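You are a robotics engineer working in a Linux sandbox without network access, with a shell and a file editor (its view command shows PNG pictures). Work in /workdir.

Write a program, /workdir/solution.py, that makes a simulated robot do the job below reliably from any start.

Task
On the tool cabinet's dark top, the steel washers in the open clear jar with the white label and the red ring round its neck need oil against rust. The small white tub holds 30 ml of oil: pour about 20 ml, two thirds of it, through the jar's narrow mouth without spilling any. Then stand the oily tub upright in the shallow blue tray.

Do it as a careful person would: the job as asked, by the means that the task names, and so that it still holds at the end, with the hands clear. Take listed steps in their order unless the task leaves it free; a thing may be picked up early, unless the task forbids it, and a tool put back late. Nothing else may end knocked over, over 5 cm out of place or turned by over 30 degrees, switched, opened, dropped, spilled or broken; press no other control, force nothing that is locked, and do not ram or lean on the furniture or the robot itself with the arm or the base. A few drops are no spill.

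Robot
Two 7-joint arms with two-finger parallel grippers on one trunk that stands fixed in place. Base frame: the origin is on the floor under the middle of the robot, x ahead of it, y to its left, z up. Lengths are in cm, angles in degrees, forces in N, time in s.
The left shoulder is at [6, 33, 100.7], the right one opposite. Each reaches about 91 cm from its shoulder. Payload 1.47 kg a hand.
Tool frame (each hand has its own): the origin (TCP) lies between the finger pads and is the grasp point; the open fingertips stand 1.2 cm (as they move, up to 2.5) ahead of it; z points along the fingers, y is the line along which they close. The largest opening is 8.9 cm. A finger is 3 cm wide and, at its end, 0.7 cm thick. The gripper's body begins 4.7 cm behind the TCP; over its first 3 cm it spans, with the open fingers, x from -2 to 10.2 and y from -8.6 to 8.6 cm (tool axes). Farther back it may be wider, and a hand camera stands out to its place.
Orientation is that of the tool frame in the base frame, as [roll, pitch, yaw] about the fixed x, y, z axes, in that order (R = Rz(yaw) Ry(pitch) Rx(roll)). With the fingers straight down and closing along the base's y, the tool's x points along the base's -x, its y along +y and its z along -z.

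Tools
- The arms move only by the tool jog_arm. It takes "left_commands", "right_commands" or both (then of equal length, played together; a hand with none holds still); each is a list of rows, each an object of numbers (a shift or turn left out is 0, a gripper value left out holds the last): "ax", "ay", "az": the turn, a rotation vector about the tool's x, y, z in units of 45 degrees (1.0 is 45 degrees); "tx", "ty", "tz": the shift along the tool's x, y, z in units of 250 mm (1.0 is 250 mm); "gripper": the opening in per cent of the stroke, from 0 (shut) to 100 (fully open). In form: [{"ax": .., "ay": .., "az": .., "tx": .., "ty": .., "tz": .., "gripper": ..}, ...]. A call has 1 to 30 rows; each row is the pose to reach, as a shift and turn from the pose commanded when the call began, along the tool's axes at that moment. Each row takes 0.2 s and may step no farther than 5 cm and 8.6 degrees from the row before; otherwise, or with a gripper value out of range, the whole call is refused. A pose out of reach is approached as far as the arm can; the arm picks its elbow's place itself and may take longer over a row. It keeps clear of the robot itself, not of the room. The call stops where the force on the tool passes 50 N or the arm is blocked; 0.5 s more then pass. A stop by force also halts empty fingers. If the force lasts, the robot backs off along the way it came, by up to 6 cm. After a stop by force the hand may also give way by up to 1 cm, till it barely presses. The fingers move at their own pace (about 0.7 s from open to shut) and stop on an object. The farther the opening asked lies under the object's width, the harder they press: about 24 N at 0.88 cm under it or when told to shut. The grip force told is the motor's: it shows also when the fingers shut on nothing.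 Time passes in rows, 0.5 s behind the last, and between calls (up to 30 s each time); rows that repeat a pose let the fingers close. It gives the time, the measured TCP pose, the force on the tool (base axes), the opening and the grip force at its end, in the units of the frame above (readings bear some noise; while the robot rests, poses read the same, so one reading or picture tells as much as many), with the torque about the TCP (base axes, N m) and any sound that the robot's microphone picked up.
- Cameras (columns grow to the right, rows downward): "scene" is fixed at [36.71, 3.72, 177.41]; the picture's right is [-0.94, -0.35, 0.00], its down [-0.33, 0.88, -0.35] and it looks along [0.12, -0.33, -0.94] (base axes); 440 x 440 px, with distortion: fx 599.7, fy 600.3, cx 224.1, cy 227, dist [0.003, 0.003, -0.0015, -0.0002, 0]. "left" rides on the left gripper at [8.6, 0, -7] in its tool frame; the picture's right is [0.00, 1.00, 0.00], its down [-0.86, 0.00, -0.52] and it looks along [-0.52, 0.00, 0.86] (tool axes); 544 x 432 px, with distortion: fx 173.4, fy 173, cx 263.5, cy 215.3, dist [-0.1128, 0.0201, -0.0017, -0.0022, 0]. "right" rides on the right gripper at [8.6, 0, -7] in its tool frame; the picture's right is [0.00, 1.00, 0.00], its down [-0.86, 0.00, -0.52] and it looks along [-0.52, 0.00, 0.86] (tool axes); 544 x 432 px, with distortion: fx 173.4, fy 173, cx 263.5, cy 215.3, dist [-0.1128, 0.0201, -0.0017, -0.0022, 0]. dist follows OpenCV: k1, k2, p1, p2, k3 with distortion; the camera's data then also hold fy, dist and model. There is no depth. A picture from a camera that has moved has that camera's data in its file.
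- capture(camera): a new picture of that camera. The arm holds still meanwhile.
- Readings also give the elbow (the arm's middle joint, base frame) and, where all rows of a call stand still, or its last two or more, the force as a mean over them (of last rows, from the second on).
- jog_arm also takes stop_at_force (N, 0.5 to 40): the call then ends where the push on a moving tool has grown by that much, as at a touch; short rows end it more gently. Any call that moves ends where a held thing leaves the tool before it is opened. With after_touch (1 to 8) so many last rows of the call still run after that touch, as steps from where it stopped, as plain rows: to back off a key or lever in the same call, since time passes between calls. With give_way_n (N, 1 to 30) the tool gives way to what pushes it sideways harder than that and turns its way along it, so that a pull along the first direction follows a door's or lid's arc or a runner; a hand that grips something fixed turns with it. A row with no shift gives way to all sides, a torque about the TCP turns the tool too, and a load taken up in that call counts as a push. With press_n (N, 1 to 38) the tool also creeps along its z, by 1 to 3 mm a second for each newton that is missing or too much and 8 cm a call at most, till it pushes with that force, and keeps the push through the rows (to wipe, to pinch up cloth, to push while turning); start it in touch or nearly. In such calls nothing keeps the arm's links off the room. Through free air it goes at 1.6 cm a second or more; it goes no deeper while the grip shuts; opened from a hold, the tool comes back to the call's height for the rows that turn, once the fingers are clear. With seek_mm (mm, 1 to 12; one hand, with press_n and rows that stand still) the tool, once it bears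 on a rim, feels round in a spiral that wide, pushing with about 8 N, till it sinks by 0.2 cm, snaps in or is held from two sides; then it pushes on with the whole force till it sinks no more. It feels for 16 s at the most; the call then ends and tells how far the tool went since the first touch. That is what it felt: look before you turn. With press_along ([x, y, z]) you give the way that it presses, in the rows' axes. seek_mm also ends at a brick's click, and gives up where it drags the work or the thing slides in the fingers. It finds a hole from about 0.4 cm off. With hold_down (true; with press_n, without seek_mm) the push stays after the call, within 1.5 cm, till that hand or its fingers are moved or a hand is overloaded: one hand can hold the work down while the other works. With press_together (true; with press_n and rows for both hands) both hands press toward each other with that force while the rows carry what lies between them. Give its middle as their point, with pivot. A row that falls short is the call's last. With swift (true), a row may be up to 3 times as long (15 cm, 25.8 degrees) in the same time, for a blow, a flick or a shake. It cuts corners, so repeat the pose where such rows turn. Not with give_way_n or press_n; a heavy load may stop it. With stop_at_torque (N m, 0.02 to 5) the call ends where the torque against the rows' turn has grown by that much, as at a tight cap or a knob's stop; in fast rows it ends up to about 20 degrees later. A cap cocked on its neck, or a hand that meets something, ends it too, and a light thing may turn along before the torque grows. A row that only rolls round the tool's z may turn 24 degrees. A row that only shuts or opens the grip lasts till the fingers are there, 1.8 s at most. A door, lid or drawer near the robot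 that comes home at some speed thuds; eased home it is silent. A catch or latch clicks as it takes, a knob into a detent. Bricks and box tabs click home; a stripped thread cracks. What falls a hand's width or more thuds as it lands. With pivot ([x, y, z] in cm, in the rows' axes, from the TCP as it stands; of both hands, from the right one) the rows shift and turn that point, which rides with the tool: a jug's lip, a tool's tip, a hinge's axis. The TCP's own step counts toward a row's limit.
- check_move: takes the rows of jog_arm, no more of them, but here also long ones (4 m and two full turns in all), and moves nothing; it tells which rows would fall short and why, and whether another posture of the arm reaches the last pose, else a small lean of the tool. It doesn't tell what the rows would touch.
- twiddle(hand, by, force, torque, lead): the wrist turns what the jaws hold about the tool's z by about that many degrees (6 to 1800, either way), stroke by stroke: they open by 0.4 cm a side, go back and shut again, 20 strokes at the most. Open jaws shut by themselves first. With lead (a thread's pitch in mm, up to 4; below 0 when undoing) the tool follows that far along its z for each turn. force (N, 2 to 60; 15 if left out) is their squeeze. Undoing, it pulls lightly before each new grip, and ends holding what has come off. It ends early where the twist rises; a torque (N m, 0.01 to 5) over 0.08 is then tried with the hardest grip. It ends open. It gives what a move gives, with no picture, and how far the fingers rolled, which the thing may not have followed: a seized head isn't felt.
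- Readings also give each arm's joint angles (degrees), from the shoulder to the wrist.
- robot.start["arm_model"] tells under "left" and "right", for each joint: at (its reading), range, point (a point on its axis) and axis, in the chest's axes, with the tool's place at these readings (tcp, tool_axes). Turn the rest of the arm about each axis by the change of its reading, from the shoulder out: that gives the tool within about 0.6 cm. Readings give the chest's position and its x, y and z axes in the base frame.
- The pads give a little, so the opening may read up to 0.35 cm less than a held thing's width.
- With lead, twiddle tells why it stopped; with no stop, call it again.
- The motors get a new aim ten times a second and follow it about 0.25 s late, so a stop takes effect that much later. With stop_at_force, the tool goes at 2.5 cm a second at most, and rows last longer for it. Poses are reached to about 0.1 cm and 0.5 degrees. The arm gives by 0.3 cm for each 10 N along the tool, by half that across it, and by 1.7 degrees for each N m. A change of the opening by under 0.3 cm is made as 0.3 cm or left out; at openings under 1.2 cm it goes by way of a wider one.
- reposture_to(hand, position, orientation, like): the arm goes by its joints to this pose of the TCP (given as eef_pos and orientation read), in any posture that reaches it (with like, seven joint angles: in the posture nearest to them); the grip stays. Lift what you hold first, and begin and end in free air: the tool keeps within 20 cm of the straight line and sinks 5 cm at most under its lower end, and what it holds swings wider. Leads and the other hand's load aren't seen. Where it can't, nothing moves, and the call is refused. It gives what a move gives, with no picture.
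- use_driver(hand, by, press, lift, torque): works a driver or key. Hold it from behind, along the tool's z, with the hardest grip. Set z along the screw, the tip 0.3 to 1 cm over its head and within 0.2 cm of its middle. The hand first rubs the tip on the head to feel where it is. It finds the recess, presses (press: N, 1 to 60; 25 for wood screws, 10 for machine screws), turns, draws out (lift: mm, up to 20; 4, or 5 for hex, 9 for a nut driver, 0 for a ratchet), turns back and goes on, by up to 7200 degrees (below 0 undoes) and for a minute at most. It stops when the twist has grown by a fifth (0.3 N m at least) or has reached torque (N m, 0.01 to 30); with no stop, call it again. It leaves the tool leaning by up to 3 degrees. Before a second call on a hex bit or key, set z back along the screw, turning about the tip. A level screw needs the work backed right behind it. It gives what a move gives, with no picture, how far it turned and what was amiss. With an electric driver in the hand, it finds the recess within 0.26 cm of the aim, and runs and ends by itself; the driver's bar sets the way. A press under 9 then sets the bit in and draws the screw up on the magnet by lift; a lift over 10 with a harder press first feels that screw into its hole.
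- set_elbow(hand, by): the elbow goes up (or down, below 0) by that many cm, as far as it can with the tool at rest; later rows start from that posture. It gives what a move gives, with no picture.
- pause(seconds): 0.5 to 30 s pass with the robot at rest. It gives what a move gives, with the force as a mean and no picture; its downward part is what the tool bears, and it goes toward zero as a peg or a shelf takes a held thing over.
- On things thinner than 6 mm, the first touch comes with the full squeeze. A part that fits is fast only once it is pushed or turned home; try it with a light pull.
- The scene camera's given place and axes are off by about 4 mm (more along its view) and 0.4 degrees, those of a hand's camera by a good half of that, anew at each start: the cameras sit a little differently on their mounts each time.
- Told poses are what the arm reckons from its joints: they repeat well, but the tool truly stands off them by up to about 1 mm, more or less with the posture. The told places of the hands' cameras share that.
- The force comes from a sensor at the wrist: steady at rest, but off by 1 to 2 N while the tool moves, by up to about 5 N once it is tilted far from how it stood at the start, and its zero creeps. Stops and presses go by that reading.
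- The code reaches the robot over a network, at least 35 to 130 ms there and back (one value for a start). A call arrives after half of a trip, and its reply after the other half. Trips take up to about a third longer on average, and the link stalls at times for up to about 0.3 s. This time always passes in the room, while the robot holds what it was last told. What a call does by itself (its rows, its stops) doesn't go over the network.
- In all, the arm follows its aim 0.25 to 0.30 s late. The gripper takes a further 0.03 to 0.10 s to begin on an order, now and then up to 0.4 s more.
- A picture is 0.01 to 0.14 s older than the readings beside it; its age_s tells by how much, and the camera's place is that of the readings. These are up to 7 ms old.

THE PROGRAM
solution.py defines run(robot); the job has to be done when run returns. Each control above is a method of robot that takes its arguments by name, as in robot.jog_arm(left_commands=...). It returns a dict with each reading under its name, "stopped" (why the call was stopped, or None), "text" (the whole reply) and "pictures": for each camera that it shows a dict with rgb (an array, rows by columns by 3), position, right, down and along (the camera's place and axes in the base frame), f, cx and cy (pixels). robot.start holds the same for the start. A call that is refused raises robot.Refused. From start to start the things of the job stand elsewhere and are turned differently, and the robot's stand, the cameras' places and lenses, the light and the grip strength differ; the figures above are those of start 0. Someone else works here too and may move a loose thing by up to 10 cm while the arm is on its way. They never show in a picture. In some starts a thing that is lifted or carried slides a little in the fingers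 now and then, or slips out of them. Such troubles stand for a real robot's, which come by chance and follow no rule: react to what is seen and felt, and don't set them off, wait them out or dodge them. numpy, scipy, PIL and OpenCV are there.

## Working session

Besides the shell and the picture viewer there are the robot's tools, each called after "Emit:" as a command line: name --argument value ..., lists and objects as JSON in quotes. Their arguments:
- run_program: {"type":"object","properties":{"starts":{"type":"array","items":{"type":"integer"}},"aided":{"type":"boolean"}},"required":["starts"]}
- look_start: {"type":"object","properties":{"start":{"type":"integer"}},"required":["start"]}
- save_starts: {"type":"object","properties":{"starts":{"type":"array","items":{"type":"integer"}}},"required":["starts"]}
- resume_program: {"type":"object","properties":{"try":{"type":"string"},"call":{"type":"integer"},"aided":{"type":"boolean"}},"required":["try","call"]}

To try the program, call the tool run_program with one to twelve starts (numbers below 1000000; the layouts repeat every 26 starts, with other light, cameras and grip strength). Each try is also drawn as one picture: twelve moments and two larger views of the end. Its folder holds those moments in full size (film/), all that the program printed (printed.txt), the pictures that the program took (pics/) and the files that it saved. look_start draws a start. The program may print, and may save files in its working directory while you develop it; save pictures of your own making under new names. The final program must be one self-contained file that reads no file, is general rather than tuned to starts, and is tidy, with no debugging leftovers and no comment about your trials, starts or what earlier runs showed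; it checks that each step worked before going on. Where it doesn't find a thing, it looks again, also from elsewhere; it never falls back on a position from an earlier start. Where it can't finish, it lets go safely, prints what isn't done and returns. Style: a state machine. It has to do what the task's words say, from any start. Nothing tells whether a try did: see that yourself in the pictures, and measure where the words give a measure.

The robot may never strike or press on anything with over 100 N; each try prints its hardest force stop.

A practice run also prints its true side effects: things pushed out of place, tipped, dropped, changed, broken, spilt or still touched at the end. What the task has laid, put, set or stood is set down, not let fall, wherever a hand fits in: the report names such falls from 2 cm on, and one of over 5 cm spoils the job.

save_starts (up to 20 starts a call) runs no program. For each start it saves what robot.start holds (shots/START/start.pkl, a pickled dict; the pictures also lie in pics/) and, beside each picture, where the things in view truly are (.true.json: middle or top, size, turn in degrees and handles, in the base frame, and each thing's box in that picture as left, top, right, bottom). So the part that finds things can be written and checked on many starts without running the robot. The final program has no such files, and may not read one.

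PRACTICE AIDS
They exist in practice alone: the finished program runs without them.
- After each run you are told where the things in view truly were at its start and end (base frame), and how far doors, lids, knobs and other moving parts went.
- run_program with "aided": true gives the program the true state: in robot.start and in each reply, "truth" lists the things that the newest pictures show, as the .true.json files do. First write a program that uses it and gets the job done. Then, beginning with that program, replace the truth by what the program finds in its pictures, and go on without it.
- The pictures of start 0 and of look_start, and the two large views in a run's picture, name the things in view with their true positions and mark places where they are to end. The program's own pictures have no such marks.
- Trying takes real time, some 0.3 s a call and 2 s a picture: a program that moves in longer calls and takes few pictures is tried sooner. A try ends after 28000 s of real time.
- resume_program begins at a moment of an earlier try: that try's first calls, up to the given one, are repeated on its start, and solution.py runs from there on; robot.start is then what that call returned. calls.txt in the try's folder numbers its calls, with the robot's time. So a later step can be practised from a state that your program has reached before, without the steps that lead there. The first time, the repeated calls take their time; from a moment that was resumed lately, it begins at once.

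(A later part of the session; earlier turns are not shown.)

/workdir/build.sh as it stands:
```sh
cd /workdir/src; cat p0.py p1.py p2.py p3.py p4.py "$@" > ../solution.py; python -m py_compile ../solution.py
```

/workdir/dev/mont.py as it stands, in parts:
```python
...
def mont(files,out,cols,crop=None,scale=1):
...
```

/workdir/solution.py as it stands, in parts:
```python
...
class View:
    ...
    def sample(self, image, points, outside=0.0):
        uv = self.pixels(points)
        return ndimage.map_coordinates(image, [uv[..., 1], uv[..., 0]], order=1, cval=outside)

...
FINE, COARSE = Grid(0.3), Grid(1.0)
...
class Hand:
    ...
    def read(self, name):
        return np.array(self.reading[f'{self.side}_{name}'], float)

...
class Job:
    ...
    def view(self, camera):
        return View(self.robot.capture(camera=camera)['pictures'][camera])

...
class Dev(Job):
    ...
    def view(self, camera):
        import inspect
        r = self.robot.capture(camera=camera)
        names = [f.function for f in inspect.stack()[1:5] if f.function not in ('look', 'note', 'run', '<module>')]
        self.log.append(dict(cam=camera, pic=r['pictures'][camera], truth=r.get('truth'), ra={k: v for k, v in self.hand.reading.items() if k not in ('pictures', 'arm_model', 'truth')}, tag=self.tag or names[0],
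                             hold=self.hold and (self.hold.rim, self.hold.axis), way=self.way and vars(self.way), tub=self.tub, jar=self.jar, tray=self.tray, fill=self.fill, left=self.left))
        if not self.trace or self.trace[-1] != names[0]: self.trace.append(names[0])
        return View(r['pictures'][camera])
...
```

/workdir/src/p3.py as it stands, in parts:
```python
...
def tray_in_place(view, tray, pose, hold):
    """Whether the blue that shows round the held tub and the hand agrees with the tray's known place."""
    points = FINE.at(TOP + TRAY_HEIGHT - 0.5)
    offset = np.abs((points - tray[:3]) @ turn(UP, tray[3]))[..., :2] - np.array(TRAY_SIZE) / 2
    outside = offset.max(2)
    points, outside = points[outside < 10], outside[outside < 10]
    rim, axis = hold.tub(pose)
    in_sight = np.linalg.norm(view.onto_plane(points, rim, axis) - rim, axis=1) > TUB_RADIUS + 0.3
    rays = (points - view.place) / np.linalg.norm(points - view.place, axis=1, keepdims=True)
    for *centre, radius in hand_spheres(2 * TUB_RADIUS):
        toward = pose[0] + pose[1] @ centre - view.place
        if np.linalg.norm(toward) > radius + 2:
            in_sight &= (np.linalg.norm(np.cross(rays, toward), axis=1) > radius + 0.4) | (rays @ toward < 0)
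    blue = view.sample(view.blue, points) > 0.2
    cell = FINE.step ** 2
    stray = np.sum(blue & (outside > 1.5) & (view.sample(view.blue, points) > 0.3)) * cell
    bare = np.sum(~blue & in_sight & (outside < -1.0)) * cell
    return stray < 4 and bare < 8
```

```bash
cd /workdir; sh build.sh; wc -l solution.py; awk 'length>120' solution.py; grep -n -i -E "truth|pickle|open\(|debug|start [0-9]|trial|dev" solution.py; python - <<'E'
import ast,re
src=open('/workdir/solution.py').read()
t=ast.parse(src)
names=set()
for n in ast.walk(t):
    if isinstance(n,(ast.FunctionDef,ast.ClassDef)): names.add(n.name)
for n in t.body:
    if isinstance(n,ast.Assign):
        for x in ast.walk(n.targets[0]):
            if isinstance(x,ast.Name): names.add(x.id)
for n in ast.walk(t):
    if isinstance(n,ast.Attribute) and isinstance(n.ctx,ast.Store): names.add(n.attr)
print([n for n in names if len(re.findall(r'\b%s\b'%n,src))<2])
E
```

```text
1036 solution.py
    change[ndimage.binary_dilation(ndimage.gaussian_filter(view.sample(view.olive, patch), 1.5) > 0.18, iterations=3)] = 0
[]
```

```bash
cd /workdir; python - <<'E'
s=open('src/p3.py').read()
a="""    change[ndimage.binary_dilation(ndimage.gaussian_filter(view.sample(view.olive, patch), 1.5) > 0.18, iterations=3)] = 0
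"""
b="""    oily = ndimage.gaussian_filter(view.sample(view.olive, patch), 1.5) > 0.18
    change[ndimage.binary_dilation(oily, iterations=3)] = 0
"""
assert a in s; s=s.replace(a,b)
a="""    blue = view.sample(view.blue, points) > 0.2
    cell = FINE.step ** 2
    stray = np.sum(blue & (outside > 1.5) & (view.sample(view.blue, points) > 0.3)) * cell
    bare = np.sum(~blue & in_sight & (outside < -1.0)) * cell
"""
b="""    blue = view.sample(view.blue, points)
    stray = np.sum((blue > 0.3) & (outside > 1.5)) * FINE.step ** 2
    bare = np.sum((blue <= 0.2) & in_sight & (outside < -1.0)) * FINE.step ** 2
"""
assert a in s; s=s.replace(a,b)
open('src/p3.py','w').write(s)
E
sh build.sh; awk 'length>120' solution.py
```

```text
(no output)
```

Emit:
run_program --starts '[100,101,102,103,104,105,106,107,108,109,110,111]'

```text
start 100: the program ran to its end; ended at 100 s after 57 calls; force stops 0; side effects: none; picture: runs/027_start100/film.png
truly, at the start (base frame, cm): tub middle [59.1, -36.5, 87.2], turned -149.0 degrees; washer jar middle [51.3, 11.6, 89.6], turned 56.0 degrees; parts tray middle [62.2, -10.1, 85.9], turned -171.0 degrees; washer middle [50.2, 11.7, 85.5], turned 56.0 degrees; washer middle [51.8, 10.6, 85.5], turned 56.0 degrees; washer middle [51.9, 12.5, 85.5], turned 56.0 degrees; jar lid middle [61.0, 2.0, 85.7], turned -90.0 degrees
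truly, at the end (base frame, cm): tub middle [62.6, -9.5, 87.6], turned -138.0 degrees; washer jar middle [51.3, 11.6, 89.6], turned 56.0 degrees; parts tray middle [62.2, -10.1, 85.9], turned -171.0 degrees; spray bottle trigger middle [68.6, -30.5, 107.5], turned to -0.0 degrees (shut 0.0, open 20.0); jar lid middle [61.0, 2.0, 85.7], turned -90.0 degrees; supply amps knob middle [73.8, 8.9, 91.0], turned to -45.0 degrees (shut -45.0, open 45.0); sponge middle [76.8, -22.0, 86.6]; spray bottle middle [69.8, -34.0, 98.5], turned -70.0 degrees; bench power supply plug middle [92.5, -7.0, 103.0], turned -90.0 degrees; top tool cabinet drawer middle [58.8, -10.0, 75.3], slid to 0.0 (shut 0.0, open 37.5); supply volts knob middle [73.8, 15.1, 91.0], turned to -45.0 degrees (shut -45.0, open 45.0); bench power supply cord middle [89.8, -4.0, 89.4]; bench power supply middle [81.9, 12.0, 92.3], turned -90.0 degrees; supply power switch middle [74.7, 16.8, 87.5], turned to -14.0 degrees (shut -14.0, open 14.0); second tool cabinet drawer middle [58.8, -10.0, 64.4], slid to 0.0 (shut 0.0, open 37.5)
truly, parts that move: spray bottle trigger turns from 0 (shut) to 20 (open) degrees: -0 at the start, -0 to -0 on the way, -0 at the end; top tool cabinet drawer slides from 0 (shut) to 375 (open) mm: 0 at the start, 0 to 0 on the way, 0 at the end; supply amps knob turns from -45 (shut) to 45 (open) degrees: -45 at the start, -45 to -45 on the way, -45 at the end; supply volts knob turns from -45 (shut) to 45 (open) degrees: -45 at the start, -45 to -45 on the way, -45 at the end; supply power switch turns from -14 (shut) to 14 (open) degrees: -14 at the start, -14 to -14 on the way, -14 at the end; second tool cabinet drawer slides from 0 (shut) to 375 (open) mm: 0 at the start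, 0 to 0 on the way, 0 at the end; third tool cabinet drawer slides from 0 (shut) to 375 (open) mm: 0 at the start, 0 to 0 on the way, 0 at the end; alcohol pot lid turns from 0 (shut) to 120 (open) degrees: -0 at the start, -0 to -0 on the way, -0 at the end
Done: about 19 ml of 30 ml are poured into the jar.
Done: the tub stands in the tray.

start 101: the program ran to its end; ended at 88 s after 54 calls; force stops 0; side effects: none; picture: runs/027_start101/film.png
truly, at the start (base frame, cm): tub middle [59.5, -33.4, 87.2], turned 128.0 degrees; washer jar middle [61.2, -20.8, 89.6], turned 81.0 degrees; parts tray middle [73.2, -13.7, 85.9], turned 84.0 degrees
truly, at the end (base frame, cm): tub middle [73.2, -13.6, 87.6], turned 110.0 degrees; washer jar middle [61.2, -20.8, 89.6], turned 81.0 degrees; parts tray middle [73.2, -13.7, 85.9], turned 84.0 degrees; spray bottle trigger middle [77.0, -30.5, 107.5], turned to -0.0 degrees (shut 0.0, open 20.0); spray bottle middle [78.2, -34.0, 98.5], turned -70.0 degrees; sponge middle [85.2, -22.0, 86.6]; bench power supply plug middle [97.5, -7.0, 103.0], turned -90.0 degrees; jar lid middle [66.0, 2.0, 85.7], turned -90.0 degrees; supply amps knob middle [78.8, 8.9, 91.0], turned to -45.0 degrees (shut -45.0, open 45.0); bench power supply cord middle [94.8, -4.0, 89.4]; top tool cabinet drawer middle [63.8, -10.0, 75.3], slid to 0.0 (shut 0.0, open 37.5); bench power supply middle [86.9, 12.0, 92.3], turned -90.0 degrees; supply volts knob middle [78.8, 15.1, 91.0], turned to -45.0 degrees (shut -45.0, open 45.0); supply power switch middle [79.7, 16.8, 87.5], turned to -14.0 degrees (shut -14.0, open 14.0); second tool cabinet drawer middle [63.8, -10.0, 64.4], slid to 0.0 (shut 0.0, open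 37.5)
truly, parts that move: spray bottle trigger turns from 0 (shut) to 20 (open) degrees: -0 at the start, -0 to -0 on the way, -0 at the end; top tool cabinet drawer slides from 0 (shut) to 375 (open) mm: 0 at the start, 0 to 0 on the way, 0 at the end; supply amps knob turns from -45 (shut) to 45 (open) degrees: -45 at the start, -45 to -45 on the way, -45 at the end; supply volts knob turns from -45 (shut) to 45 (open) degrees: -45 at the start, -45 to -45 on the way, -45 at the end; supply power switch turns from -14 (shut) to 14 (open) degrees: -14 at the start, -14 to -14 on the way, -14 at the end; second tool cabinet drawer slides from 0 (shut) to 375 (open) mm: 0 at the start, 0 to 0 on the way, 0 at the end; third tool cabinet drawer slides from 0 (shut) to 375 (open) mm: 0 at the start, 0 to 0 on the way, 0 at the end
Done: about 20 ml of 29 ml are poured into the jar.
Done: the tub stands in the tray.

start 102: the program ran to its end; ended at 91 s after 54 calls; force stops 0; side effects: none; picture: runs/027_start102/film.png
truly, at the start (base frame, cm): tub middle [62.4, -25.0, 87.2], turned 4.0 degrees; washer jar middle [63.4, -11.5, 89.6], turned 87.0 degrees; parts tray middle [73.8, -16.0, 85.9], turned -90.0 degrees
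truly, at the end (base frame, cm): tub middle [73.8, -18.1, 87.6], turned 82.0 degrees; washer jar middle [63.4, -11.5, 89.6], turned 87.0 degrees; parts tray middle [73.8, -16.0, 85.9], turned -90.0 degrees; spray bottle trigger middle [78.6, -30.5, 107.5], turned to -0.0 degrees (shut 0.0, open 20.0); spray bottle middle [79.8, -34.0, 98.5], turned -70.0 degrees; sponge middle [86.8, -22.0, 86.6]; jar lid middle [71.0, 2.0, 85.7], turned -90.0 degrees; bench power supply plug middle [102.5, -7.0, 103.0], turned -90.0 degrees; top tool cabinet drawer middle [68.8, -10.0, 75.3], slid to 0.0 (shut 0.0, open 37.5); supply amps knob middle [83.8, 8.9, 91.0], turned to -45.0 degrees (shut -45.0, open 45.0); bench power supply cord middle [99.8, -4.0, 89.4]; supply volts knob middle [83.8, 15.1, 91.0], turned to -45.0 degrees (shut -45.0, open 45.0); bench power supply middle [91.9, 12.0, 92.3], turned -90.0 degrees; supply power switch middle [84.7, 16.8, 87.5], turned to -14.0 degrees (shut -14.0, open 14.0); second tool cabinet drawer middle [68.8, -10.0, 64.4], slid to 0.0 (shut 0.0, open 37.5)
truly, parts that move: spray bottle trigger turns from 0 (shut) to 20 (open) degrees: -0 at the start, -0 to -0 on the way, -0 at the end; top tool cabinet drawer slides from 0 (shut) to 375 (open) mm: 0 at the start, 0 to 0 on the way, 0 at the end; supply amps knob turns from -45 (shut) to 45 (open) degrees: -45 at the start, -45 to -45 on the way, -45 at the end; supply volts knob turns from -45 (shut) to 45 (open) degrees: -45 at the start, -45 to -45 on the way, -45 at the end; second tool cabinet drawer slides from 0 (shut) to 375 (open) mm: 0 at the start, 0 to 0 on the way, 0 at the end; third tool cabinet drawer slides from 0 (shut) to 375 (open) mm: 0 at the start, 0 to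 0 on the way, 0 at the end; supply power switch turns from -14 (shut) to 14 (open) degrees: -14 at the start, -14 to -14 on the way, -14 at the end
Done: about 20 ml of 30 ml are poured into the jar.
Done: the tub stands in the tray.

start 103: the program ran to its end; ended at 98 s after 54 calls; force stops 0; side effects: none; picture: runs/027_start103/film.png
truly, at the start (base frame, cm): tub middle [65.0, -29.2, 87.2], turned -12.0 degrees; washer jar middle [57.7, 4.8, 89.6], turned -25.0 degrees; parts tray middle [72.1, -14.2, 85.9], turned -84.0 degrees
truly, at the end (base frame, cm): tub middle [72.3, -14.1, 87.6], turned 69.0 degrees; washer jar middle [57.7, 4.8, 89.6], turned -25.0 degrees; parts tray middle [72.1, -14.2, 85.9], turned -84.0 degrees; spray bottle middle [78.6, -34.0, 98.5], turned -70.0 degrees; sponge middle [85.6, -22.0, 86.6]; bench power supply plug middle [97.5, -7.0, 103.0], turned -90.0 degrees; jar lid middle [66.0, 2.0, 85.7], turned -90.0 degrees; supply amps knob middle [78.8, 8.9, 91.0], turned to -45.0 degrees (shut -45.0, open 45.0); bench power supply cord middle [94.8, -4.0, 89.4]; top tool cabinet drawer middle [63.8, -10.0, 75.3], slid to 0.0 (shut 0.0, open 37.5); bench power supply middle [86.9, 12.0, 92.3], turned -90.0 degrees; supply volts knob middle [78.8, 15.1, 91.0], turned to -45.0 degrees (shut -45.0, open 45.0); supply power switch middle [79.7, 16.8, 87.5], turned to -14.0 degrees (shut -14.0, open 14.0); second tool cabinet drawer middle [63.8, -10.0, 64.4], slid to 0.0 (shut 0.0, open 37.5)
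truly, parts that move: top tool cabinet drawer slides from 0 (shut) to 375 (open) mm: 0 at the start, 0 to 0 on the way, 0 at the end; supply amps knob turns from -45 (shut) to 45 (open) degrees: -45 at the start, -45 to -45 on the way, -45 at the end; spray bottle trigger turns from 0 (shut) to 20 (open) degrees: -0 at the start, -0 to -0 on the way, -0 at the end; supply volts knob turns from -45 (shut) to 45 (open) degrees: -45 at the start, -45 to -45 on the way, -45 at the end; supply power switch turns from -14 (shut) to 14 (open) degrees: -14 at the start, -14 to -14 on the way, -14 at the end; second tool cabinet drawer slides from 0 (shut) to 375 (open) mm: 0 at the start, 0 to 0 on the way, 0 at the end; third tool cabinet drawer slides from 0 (shut) to 375 (open) mm: 0 at the start, 0 to 0 on the way, 0 at the end
Done: about 20 ml of 30 ml are poured into the jar.
Done: the tub stands in the tray.

start 104: the program ran to its end; ended at 100 s after 58 calls; force stops 0; side effects: spilled 1 ml, and the words allow no drop; picture: runs/027_start104/film.png
truly, at the start (base frame, cm): tub middle [57.0, -33.5, 87.2], turned 166.0 degrees; washer jar middle [49.9, -22.6, 89.6], turned 68.0 degrees; parts tray middle [62.0, -11.3, 85.9], turned -82.0 degrees; spray bottle trigger middle [69.5, -30.5, 107.5], turned to -0.0 degrees (shut 0.0, open 20.0); washer middle [48.8, -22.8, 85.5], turned 68.0 degrees; washer middle [50.6, -23.5, 85.5], turned 68.0 degrees; washer middle [50.3, -21.5, 85.5], turned 68.0 degrees; jar lid middle [61.0, 2.0, 85.7], turned -90.0 degrees; spray bottle middle [70.7, -34.0, 98.5], turned -70.0 degrees
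truly, at the end (base frame, cm): tub middle [62.0, -11.8, 87.6], turned -157.0 degrees; washer jar middle [49.9, -22.6, 89.6], turned 68.0 degrees; parts tray middle [62.0, -11.3, 85.9], turned -82.0 degrees; jar lid middle [61.0, 2.0, 85.7], turned -90.0 degrees; spray bottle middle [70.7, -34.0, 98.5], turned -70.0 degrees; sponge middle [77.7, -22.0, 86.6]; supply amps knob middle [73.8, 8.9, 91.0], turned to -45.0 degrees (shut -45.0, open 45.0); bench power supply plug middle [92.5, -7.0, 103.0], turned -90.0 degrees; top tool cabinet drawer middle [58.8, -10.0, 75.3], slid to 0.0 (shut 0.0, open 37.5); supply volts knob middle [73.8, 15.1, 91.0], turned to -45.0 degrees (shut -45.0, open 45.0); bench power supply cord middle [89.8, -4.0, 89.4]; bench power supply middle [81.9, 12.0, 92.3], turned -90.0 degrees; supply power switch middle [74.7, 16.8, 87.5], turned to -14.0 degrees (shut -14.0, open 14.0); second tool cabinet drawer middle [58.8, -10.0, 64.4], slid to 0.0 (shut 0.0, open 37.5)
truly, parts that move: spray bottle trigger turns from 0 (shut) to 20 (open) degrees: -0 at the start, -0 to -0 on the way, -0 at the end; top tool cabinet drawer slides from 0 (shut) to 375 (open) mm: 0 at the start, 0 to 0 on the way, 0 at the end; supply amps knob turns from -45 (shut) to 45 (open) degrees: -45 at the start, -45 to -45 on the way, -45 at the end; supply volts knob turns from -45 (shut) to 45 (open) degrees: -45 at the start, -45 to -45 on the way, -45 at the end; supply power switch turns from -14 (shut) to 14 (open) degrees: -14 at the start, -14 to -14 on the way, -14 at the end; second tool cabinet drawer slides from 0 (shut) to 375 (open) mm: 0 at the start, 0 to 0 on the way, 0 at the end; third tool cabinet drawer slides from 0 (shut) to 375 (open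) mm: 0 at the start, 0 to 0 on the way, 0 at the end
Done: about 19 ml of 29 ml are poured into the jar.
Done: the tub stands in the tray.

start 105: the program ran to its end; ended at 94 s after 54 calls; force stops 0; side effects: none; picture: runs/027_start105/film.png
truly, at the start (base frame, cm): tub middle [62.9, -37.1, 87.2], turned 133.0 degrees; washer jar middle [55.8, -9.3, 89.6], turned -77.0 degrees; parts tray middle [69.1, -21.0, 85.9], turned -90.0 degrees; washer middle [54.7, -9.0, 85.5], turned -77.0 degrees; spray bottle trigger middle [73.9, -35.5, 107.5], turned to -0.0 degrees (shut 0.0, open 20.0); washer middle [56.6, -8.5, 85.5], turned -77.0 degrees; washer middle [56.1, -10.4, 85.5], turned -77.0 degrees
truly, at the end (base frame, cm): tub middle [69.6, -21.1, 87.6], turned -175.0 degrees; washer jar middle [55.8, -9.3, 89.6], turned -77.0 degrees; parts tray middle [69.1, -21.0, 85.9], turned -90.0 degrees; spray bottle middle [75.1, -39.0, 98.5], turned -70.0 degrees; sponge middle [82.1, -27.0, 86.6]; jar lid middle [66.0, -3.0, 85.7], turned -90.0 degrees; bench power supply plug middle [97.5, -12.0, 103.0], turned -90.0 degrees; supply amps knob middle [78.8, 3.9, 91.0], turned to -45.0 degrees (shut -45.0, open 45.0); top tool cabinet drawer middle [63.8, -15.0, 75.3], slid to 0.0 (shut 0.0, open 37.5); bench power supply cord middle [94.8, -9.0, 89.4]; supply volts knob middle [78.8, 10.1, 91.0], turned to -45.0 degrees (shut -45.0, open 45.0); bench power supply middle [86.9, 7.0, 92.3], turned -90.0 degrees; supply power switch middle [79.7, 11.8, 87.5], turned to -14.0 degrees (shut -14.0, open 14.0); second tool cabinet drawer middle [63.8, -15.0, 64.4], slid to 0.0 (shut 0.0, open 37.5)
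truly, parts that move: spray bottle trigger turns from 0 (shut) to 20 (open) degrees: -0 at the start, -0 to -0 on the way, -0 at the end; top tool cabinet drawer slides from 0 (shut) to 375 (open) mm: 0 at the start, 0 to 0 on the way, 0 at the end; supply amps knob turns from -45 (shut) to 45 (open) degrees: -45 at the start, -45 to -45 on the way, -45 at the end; supply volts knob turns from -45 (shut) to 45 (open) degrees: -45 at the start, -45 to -45 on the way, -45 at the end; supply power switch turns from -14 (shut) to 14 (open) degrees: -14 at the start, -14 to -14 on the way, -14 at the end; second tool cabinet drawer slides from 0 (shut) to 375 (open) mm: 0 at the start, 0 to 0 on the way, 0 at the end; third tool cabinet drawer slides from 0 (shut) to 375 (open) mm: 0 at the start, 0 to 0 on the way, 0 at the end
Done: about 20 ml of 30 ml are poured into the jar.
Done: the tub stands in the tray.

start 106: the program ran to its end; ended at 98 s after 55 calls; force stops 0; side effects: none; picture: runs/027_start106/film.png
truly, at the start (base frame, cm): tub middle [67.0, -36.1, 87.2], turned 8.0 degrees; washer jar middle [57.0, -2.3, 89.6], turned 83.0 degrees; parts tray middle [76.5, -15.1, 85.9], turned -23.0 degrees; washer middle [55.9, -2.8, 85.5], turned 83.0 degrees; washer middle [57.1, -1.2, 85.5], turned 83.0 degrees
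truly, at the end (base frame, cm): tub middle [76.1, -14.5, 87.6], turned 22.0 degrees; washer jar middle [57.0, -2.3, 89.6], turned 83.0 degrees; parts tray middle [76.5, -15.1, 85.9], turned -23.0 degrees; spray bottle trigger middle [84.1, -30.5, 107.5], turned to -0.0 degrees (shut 0.0, open 20.0); bench power supply plug middle [97.5, -7.0, 103.0], turned -90.0 degrees; spray bottle middle [85.3, -34.0, 98.5], turned -70.0 degrees; sponge middle [92.4, -22.0, 86.6]; bench power supply cord middle [94.8, -4.0, 89.4]; jar lid middle [66.0, 2.0, 85.7], turned -90.0 degrees; supply amps knob middle [78.8, 8.9, 91.0], turned to -45.0 degrees (shut -45.0, open 45.0); bench power supply middle [86.9, 12.0, 92.3], turned -90.0 degrees; top tool cabinet drawer middle [63.8, -10.0, 75.3], slid to 0.0 (shut 0.0, open 37.5); supply volts knob middle [78.8, 15.1, 91.0], turned to -45.0 degrees (shut -45.0, open 45.0); supply power switch middle [79.7, 16.8, 87.5], turned to -14.0 degrees (shut -14.0, open 14.0); second tool cabinet drawer middle [63.8, -10.0, 64.4], slid to 0.0 (shut 0.0, open 37.5)
truly, parts that move: spray bottle trigger turns from 0 (shut) to 20 (open) degrees: -0 at the start, -0 to -0 on the way, -0 at the end; top tool cabinet drawer slides from 0 (shut) to 375 (open) mm: 0 at the start, 0 to 0 on the way, 0 at the end; supply amps knob turns from -45 (shut) to 45 (open) degrees: -45 at the start, -45 to -45 on the way, -45 at the end; supply volts knob turns from -45 (shut) to 45 (open) degrees: -45 at the start, -45 to -45 on the way, -45 at the end; supply power switch turns from -14 (shut) to 14 (open) degrees: -14 at the start, -14 to -14 on the way, -14 at the end; second tool cabinet drawer slides from 0 (shut) to 375 (open) mm: 0 at the start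, 0 to 0 on the way, 0 at the end; third tool cabinet drawer slides from 0 (shut) to 375 (open) mm: 0 at the start, 0 to 0 on the way, 0 at the end
Done: about 20 ml of 30 ml are poured into the jar.
Done: the tub stands in the tray.

start 107: the program ran to its end; ended at 97 s after 56 calls; force stops 0; side effects: none; picture: runs/027_start107/film.png
truly, at the start (base frame, cm): tub middle [61.6, -25.4, 87.2], turned -6.0 degrees; washer jar middle [57.8, -13.2, 89.6], turned 172.0 degrees; parts tray middle [76.4, -16.6, 85.9], turned -178.0 degrees
truly, at the end (base frame, cm): tub middle [76.5, -16.4, 87.6], turned -38.0 degrees; washer jar middle [57.8, -13.2, 89.6], turned 172.0 degrees; parts tray middle [76.4, -16.6, 85.9], turned -178.0 degrees; spray bottle trigger middle [80.8, -26.9, 107.5], turned to -0.0 degrees (shut 0.0, open 20.0); spray bottle middle [82.0, -30.4, 98.5], turned -70.0 degrees; bench power supply plug middle [97.5, -7.0, 103.0], turned -90.0 degrees; sponge middle [89.0, -18.4, 86.6]; bench power supply cord middle [94.8, -4.0, 89.4]; jar lid middle [66.0, 2.0, 85.7], turned -90.0 degrees; supply amps knob middle [78.8, 8.9, 91.0], turned to -45.0 degrees (shut -45.0, open 45.0); bench power supply middle [86.9, 12.0, 92.3], turned -90.0 degrees; top tool cabinet drawer middle [63.8, -10.0, 75.3], slid to 0.0 (shut 0.0, open 37.5); supply volts knob middle [78.8, 15.1, 91.0], turned to -45.0 degrees (shut -45.0, open 45.0); supply power switch middle [79.7, 16.8, 87.5], turned to -14.0 degrees (shut -14.0, open 14.0); second tool cabinet drawer middle [63.8, -10.0, 64.4], slid to 0.0 (shut 0.0, open 37.5)
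truly, parts that move: spray bottle trigger turns from 0 (shut) to 20 (open) degrees: -0 at the start, -0 to -0 on the way, -0 at the end; top tool cabinet drawer slides from 0 (shut) to 375 (open) mm: 0 at the start, 0 to 0 on the way, 0 at the end; supply amps knob turns from -45 (shut) to 45 (open) degrees: -45 at the start, -45 to -45 on the way, -45 at the end; supply volts knob turns from -45 (shut) to 45 (open) degrees: -45 at the start, -45 to -45 on the way, -45 at the end; supply power switch turns from -14 (shut) to 14 (open) degrees: -14 at the start, -14 to -14 on the way, -14 at the end; second tool cabinet drawer slides from 0 (shut) to 375 (open) mm: 0 at the start, 0 to 0 on the way, 0 at the end; third tool cabinet drawer slides from 0 (shut) to 375 (open) mm: 0 at the start, 0 to 0 on the way, 0 at the end
Done: about 20 ml of 30 ml are poured into the jar.
Done: the tub stands in the tray.

start 108: the program ran to its end; ended at 93 s after 54 calls; force stops 0; side effects: none; picture: runs/027_start108/film.png
truly, at the start (base frame, cm): tub middle [67.5, -35.5, 87.2], turned 93.0 degrees; washer jar middle [61.0, -7.5, 89.6], turned 101.0 degrees; parts tray middle [74.2, -14.5, 85.9], turned -5.0 degrees
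truly, at the end (base frame, cm): tub middle [74.5, -14.7, 87.6], turned 161.0 degrees; washer jar middle [61.0, -7.5, 89.6], turned 101.0 degrees; parts tray middle [74.2, -14.5, 85.9], turned -5.0 degrees; spray bottle trigger middle [79.6, -30.5, 107.5], turned to -0.0 degrees (shut 0.0, open 20.0); spray bottle middle [80.8, -34.0, 98.5], turned -70.0 degrees; sponge middle [87.8, -22.0, 86.6]; jar lid middle [71.0, 2.0, 85.7], turned -90.0 degrees; bench power supply plug middle [102.5, -7.0, 103.0], turned -90.0 degrees; supply amps knob middle [83.8, 8.9, 91.0], turned to -45.0 degrees (shut -45.0, open 45.0); top tool cabinet drawer middle [68.8, -10.0, 75.3], slid to 0.0 (shut 0.0, open 37.5); bench power supply cord middle [99.8, -4.0, 89.4]; supply volts knob middle [83.8, 15.1, 91.0], turned to -45.0 degrees (shut -45.0, open 45.0); bench power supply middle [91.9, 12.0, 92.3], turned -90.0 degrees; supply power switch middle [84.7, 16.8, 87.5], turned to -14.0 degrees (shut -14.0, open 14.0); second tool cabinet drawer middle [68.8, -10.0, 64.4], slid to 0.0 (shut 0.0, open 37.5)
truly, parts that move: spray bottle trigger turns from 0 (shut) to 20 (open) degrees: -0 at the start, -0 to -0 on the way, -0 at the end; top tool cabinet drawer slides from 0 (shut) to 375 (open) mm: 0 at the start, 0 to 0 on the way, 0 at the end; supply amps knob turns from -45 (shut) to 45 (open) degrees: -45 at the start, -45 to -45 on the way, -45 at the end; supply volts knob turns from -45 (shut) to 45 (open) degrees: -45 at the start, -45 to -45 on the way, -45 at the end; second tool cabinet drawer slides from 0 (shut) to 375 (open) mm: 0 at the start, 0 to 0 on the way, 0 at the end; third tool cabinet drawer slides from 0 (shut) to 375 (open) mm: 0 at the start, 0 to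 0 on the way, 0 at the end; supply power switch turns from -14 (shut) to 14 (open) degrees: -14 at the start, -14 to -14 on the way, -14 at the end
Done: about 17 ml of 29 ml are poured into the jar.
Done: the tub stands in the tray.

start 109: the program ran to its end; ended at 97 s after 55 calls; force stops 0; side effects: none; picture: runs/027_start109/film.png
truly, at the start (base frame, cm): tub middle [64.0, -36.0, 87.2], turned 18.0 degrees; washer jar middle [60.3, -20.4, 89.6], turned 16.0 degrees; parts tray middle [77.6, -25.3, 85.9], turned 1.0 degrees; washer middle [59.5, -19.6, 85.5], turned 16.0 degrees
truly, at the end (base frame, cm): tub middle [77.7, -25.4, 87.6], turned 24.0 degrees; washer jar middle [60.3, -20.4, 89.6], turned 16.0 degrees; parts tray middle [77.6, -25.3, 85.9], turned 1.0 degrees; spray bottle trigger middle [81.9, -35.5, 107.5], turned to -0.0 degrees (shut 0.0, open 20.0); spray bottle middle [83.1, -39.0, 98.5], turned -70.0 degrees; sponge middle [90.1, -27.0, 86.6]; bench power supply plug middle [102.5, -12.0, 103.0], turned -90.0 degrees; jar lid middle [71.0, -3.0, 85.7], turned -90.0 degrees; bench power supply cord middle [99.8, -9.0, 89.4]; top tool cabinet drawer middle [68.8, -15.0, 75.3], slid to 0.0 (shut 0.0, open 37.5); supply amps knob middle [83.8, 3.9, 91.0], turned to -45.0 degrees (shut -45.0, open 45.0); bench power supply middle [91.9, 7.0, 92.3], turned -90.0 degrees; supply volts knob middle [83.8, 10.1, 91.0], turned to -45.0 degrees (shut -45.0, open 45.0); supply power switch middle [84.7, 11.8, 87.5], turned to -14.0 degrees (shut -14.0, open 14.0); second tool cabinet drawer middle [68.8, -15.0, 64.4], slid to 0.0 (shut 0.0, open 37.5)
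truly, parts that move: spray bottle trigger turns from 0 (shut) to 20 (open) degrees: -0 at the start, -0 to -0 on the way, -0 at the end; top tool cabinet drawer slides from 0 (shut) to 375 (open) mm: 0 at the start, 0 to 0 on the way, 0 at the end; supply amps knob turns from -45 (shut) to 45 (open) degrees: -45 at the start, -45 to -45 on the way, -45 at the end; supply volts knob turns from -45 (shut) to 45 (open) degrees: -45 at the start, -45 to -45 on the way, -45 at the end; supply power switch turns from -14 (shut) to 14 (open) degrees: -14 at the start, -14 to -14 on the way, -14 at the end; second tool cabinet drawer slides from 0 (shut) to 375 (open) mm: 0 at the start, 0 to 0 on the way, 0 at the end; third tool cabinet drawer slides from 0 (shut) to 375 (open) mm: 0 at the start, 0 to 0 on the way, 0 at the end
Done: about 21 ml of 30 ml are poured into the jar.
Done: the tub stands in the tray.

start 110: the program ran to its end; ended at 93 s after 54 calls; force stops 0; side effects: none; picture: runs/027_start110/film.png
truly, at the start (base frame, cm): tub middle [55.7, -43.0, 87.2], turned -141.0 degrees; washer jar middle [55.5, -17.9, 89.6], turned 143.0 degrees; parts tray middle [70.1, -18.5, 85.9], turned 52.0 degrees; washer middle [54.6, -17.2, 85.5], turned 143.0 degrees; jar lid middle [66.0, -3.0, 85.7], turned -90.0 degrees
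truly, at the end (base frame, cm): tub middle [70.0, -18.6, 87.6], turned -63.0 degrees; washer jar middle [55.5, -17.9, 89.6], turned 143.0 degrees; parts tray middle [70.1, -18.5, 85.9], turned 53.0 degrees; spray bottle middle [76.7, -39.0, 98.5], turned -70.0 degrees; sponge middle [83.8, -27.0, 86.6]; jar lid middle [66.0, -3.0, 85.7], turned -90.0 degrees; bench power supply plug middle [97.5, -12.0, 103.0], turned -90.0 degrees; supply amps knob middle [78.8, 3.9, 91.0], turned to -45.0 degrees (shut -45.0, open 45.0); bench power supply cord middle [94.8, -9.0, 89.4]; top tool cabinet drawer middle [63.8, -15.0, 75.3], slid to 0.0 (shut 0.0, open 37.5); supply volts knob middle [78.8, 10.1, 91.0], turned to -45.0 degrees (shut -45.0, open 45.0); bench power supply middle [86.9, 7.0, 92.3], turned -90.0 degrees; supply power switch middle [79.7, 11.8, 87.5], turned to -14.0 degrees (shut -14.0, open 14.0); second tool cabinet drawer middle [63.8, -15.0, 64.4], slid to 0.0 (shut 0.0, open 37.5)
truly, parts that move: spray bottle trigger turns from 0 (shut) to 20 (open) degrees: -0 at the start, -0 to -0 on the way, -0 at the end; top tool cabinet drawer slides from 0 (shut) to 375 (open) mm: 0 at the start, 0 to 0 on the way, 0 at the end; supply amps knob turns from -45 (shut) to 45 (open) degrees: -45 at the start, -45 to -45 on the way, -45 at the end; supply volts knob turns from -45 (shut) to 45 (open) degrees: -45 at the start, -45 to -45 on the way, -45 at the end; supply power switch turns from -14 (shut) to 14 (open) degrees: -14 at the start, -14 to -14 on the way, -14 at the end; second tool cabinet drawer slides from 0 (shut) to 375 (open) mm: 0 at the start, 0 to 0 on the way, 0 at the end; third tool cabinet drawer slides from 0 (shut) to 375 (open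) mm: 0 at the start, 0 to 0 on the way, 0 at the end
Done: about 21 ml of 30 ml are poured into the jar.
Done: the tub stands in the tray.

start 111: the program ran to its end; ended at 91 s after 54 calls; force stops 0; side effects: none; picture: runs/027_start111/film.png
truly, at the start (base frame, cm): tub middle [61.7, -22.9, 87.2], turned -108.0 degrees; washer jar middle [62.2, -12.2, 89.6], turned -160.0 degrees; parts tray middle [74.6, -22.1, 85.9], turned -103.0 degrees
truly, at the end (base frame, cm): tub middle [74.3, -22.1, 87.6], turned -82.0 degrees; washer jar middle [62.2, -12.2, 89.6], turned -160.0 degrees; parts tray middle [74.6, -22.1, 85.9], turned -103.0 degrees; spray bottle trigger middle [80.7, -35.5, 107.5], turned to -0.0 degrees (shut 0.0, open 20.0); spray bottle middle [81.9, -39.0, 98.5], turned -70.0 degrees; sponge middle [88.9, -27.0, 86.6]; jar lid middle [71.0, -3.0, 85.7], turned -90.0 degrees; bench power supply plug middle [102.5, -12.0, 103.0], turned -90.0 degrees; supply amps knob middle [83.8, 3.9, 91.0], turned to -45.0 degrees (shut -45.0, open 45.0); top tool cabinet drawer middle [68.8, -15.0, 75.3], slid to 0.0 (shut 0.0, open 37.5); bench power supply cord middle [99.8, -9.0, 89.4]; supply volts knob middle [83.8, 10.1, 91.0], turned to -45.0 degrees (shut -45.0, open 45.0); bench power supply middle [91.9, 7.0, 92.3], turned -90.0 degrees; supply power switch middle [84.7, 11.8, 87.5], turned to -14.0 degrees (shut -14.0, open 14.0); second tool cabinet drawer middle [68.8, -15.0, 64.4], slid to 0.0 (shut 0.0, open 37.5)
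truly, parts that move: top tool cabinet drawer slides from 0 (shut) to 375 (open) mm: 0 at the start, 0 to 0 on the way, 0 at the end; spray bottle trigger turns from 0 (shut) to 20 (open) degrees: -0 at the start, -0 to -0 on the way, -0 at the end; supply amps knob turns from -45 (shut) to 45 (open) degrees: -45 at the start, -45 to -45 on the way, -45 at the end; supply volts knob turns from -45 (shut) to 45 (open) degrees: -45 at the start, -45 to -45 on the way, -45 at the end; supply power switch turns from -14 (shut) to 14 (open) degrees: -14 at the start, -14 to -14 on the way, -14 at the end; second tool cabinet drawer slides from 0 (shut) to 375 (open) mm: 0 at the start, 0 to 0 on the way, 0 at the end; third tool cabinet drawer slides from 0 (shut) to 375 (open) mm: 0 at the start, 0 to 0 on the way, 0 at the end
Done: about 19 ml of 30 ml are poured into the jar.
Done: the tub stands in the tray.
```

```bash
cd /workdir; cat runs/027_start104/calls.txt | tr '\n' ';'; ls runs/027_start104/pics runs/027_start104/film; cat dev/mont.py
```

```text
1 2.8 s jog_arm;2 7.0 s reposture_to;3 7.1 s capture;4 8.6 s jog_arm;5 8.7 s capture;6 10.8 s jog_arm;7 10.9 s capture;8 14.1 s jog_arm;9 14.2 s capture;10 16.4 s jog_arm;11 17.3 s reposture_to;12 18.4 s jog_arm;13 20.5 s jog_arm;14 20.5 s capture;15 20.9 s capture;16 25.4 s jog_arm;17 25.4 s capture;18 25.8 s capture;19 28.4 s jog_arm;20 28.5 s capture;21 30.1 s jog_arm;22 33.3 s jog_arm;23 34.9 s pause;24 35.0 s capture;25 35.3 s capture;26 35.5 s capture;27 37.6 s jog_arm;28 39.2 s pause;29 39.3 s capture;30 46.2 s jog_arm;31 48.0 s jog_arm;32 50.1 s pause;33 50.2 s capture;34 51.6 s jog_arm;35 53.7 s pause;36 53.8 s capture;37 60.8 s jog_arm;38 64.3 s pause;39 67.4 s jog_arm;40 68.5 s jog_arm;41 70.5 s pause;42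 70.6 s capture;43 77.3 s jog_arm;44 77.4 s capture;45 77.6 s capture;46 81.4 s jog_arm;47 82.4 s jog_arm;48 82.5 s capture;49 87.0 s jog_arm;50 87.0 s capture;51 88.3 s jog_arm;52 90.0 s jog_arm;53 94.0 s jog_arm;54 95.1 s jog_arm;55 98.1 s jog_arm;56 98.2 s capture;57 98.5 s capture;58 100.0 s jog_arm;runs/027_start104/film:
00_0s.png
01_7s.png
02_14s.png
03_21s.png
04_33s.png
05_46s.png
06_52s.png
07_67s.png
08_77s.png
09_88s.png
10_94s.png
11_100s.png

runs/027_start104/pics:
000_left.json
000_left.png
000_right.json
000_right.png
000_scene.json
000_scene.png
004_scene.json
004_scene.png
006_right.json
006_right.png
008_right.json
008_right.png
011_right.json
011_right.png
017_scene.json
017_scene.png
018_right.json
018_right.png
020_scene.json
020_scene.png
021_right.json
021_right.png
023_right.json
023_right.png
028_right.json
028_right.png
029_scene.json
029_scene.png
030_right.json
030_right.png
033_right.json
033_right.png
038_right.json
038_right.png
042_right.json
042_right.png
050_right.json
050_right.png
053_scene.json
053_scene.png
054_right.json
054_right.png
058_right.json
058_right.png
060_right.json
060_right.png
068_scene.json
068_scene.png
069_right.json
069_right.png
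import sys
from PIL import Image
def mont(files,out,cols,crop=None,scale=1):
    ims=[Image.open(f).convert('RGB') if isinstance(f,str) else Image.fromarray(f) for f in files]
    if crop: ims=[i.crop(crop) for i in ims]
    if scale!=1: ims=[i.resize((int(i.width*scale),int(i.height*scale)),Image.BICUBIC) for i in ims]
    w=max(i.width for i in ims);h=max(i.height for i in ims)
    o=Image.new('RGB',(w*cols,h*((len(ims)+cols-1)//cols)))
    for k,i in enumerate(ims): o.paste(i,(w*(k%cols),h*(k//cols)))
    o.save(out)
```

View /workdir/runs/027_start104/film.png

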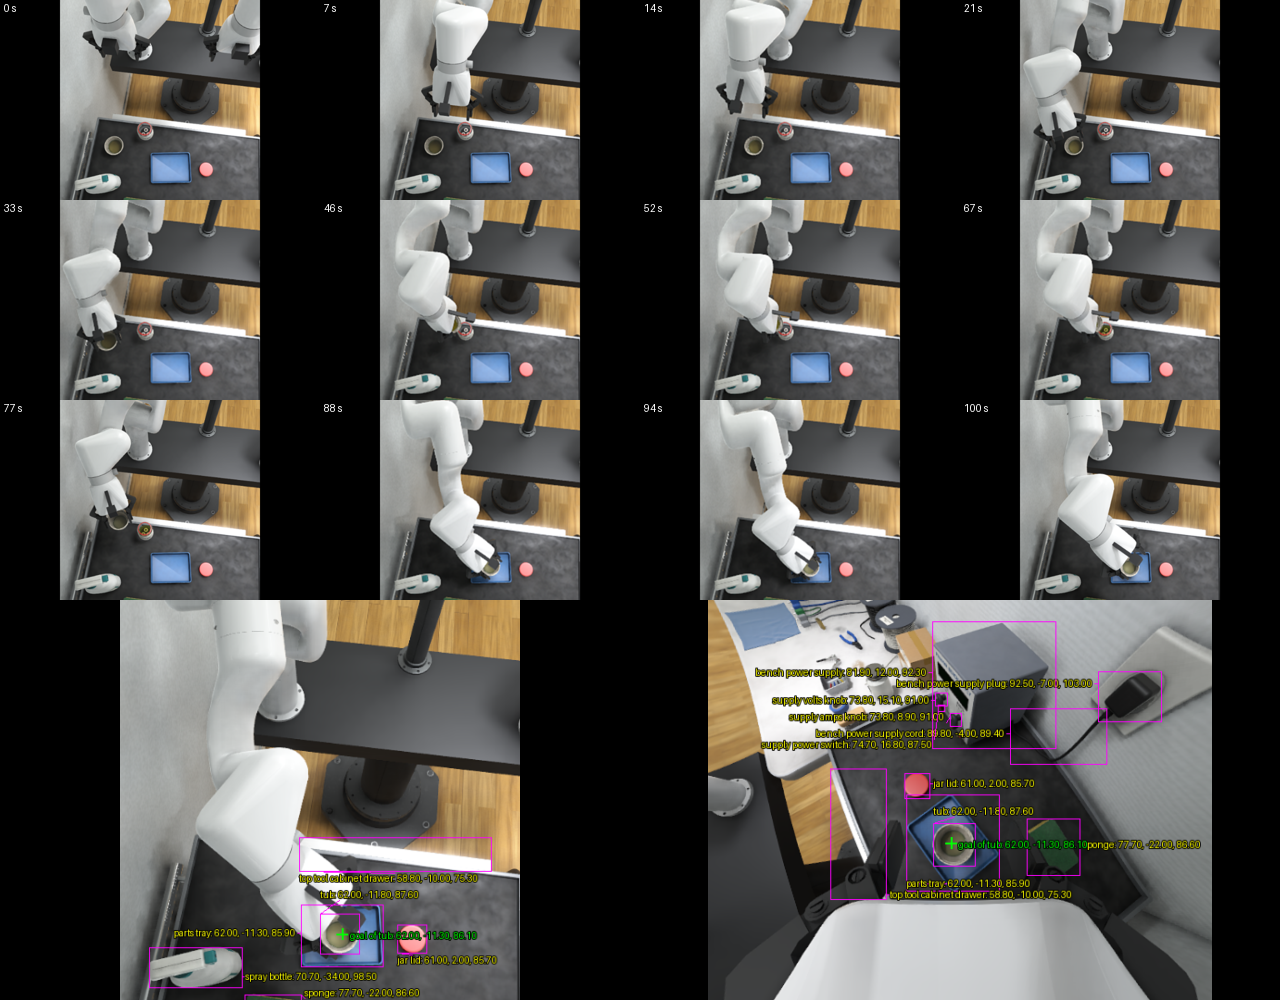

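```bash
cd /workdir; python - <<'E'
import sys; sys.path.insert(0,'dev')
from mont import mont
d='runs/027_start104/pics/'
mont([d+'%03d_right.png'%i for i in (30,33,38,42,50,54)],'/tmp/m.png',3,crop=(140,110,390,360),scale=2.2)
E
```

```text
(no output)
```

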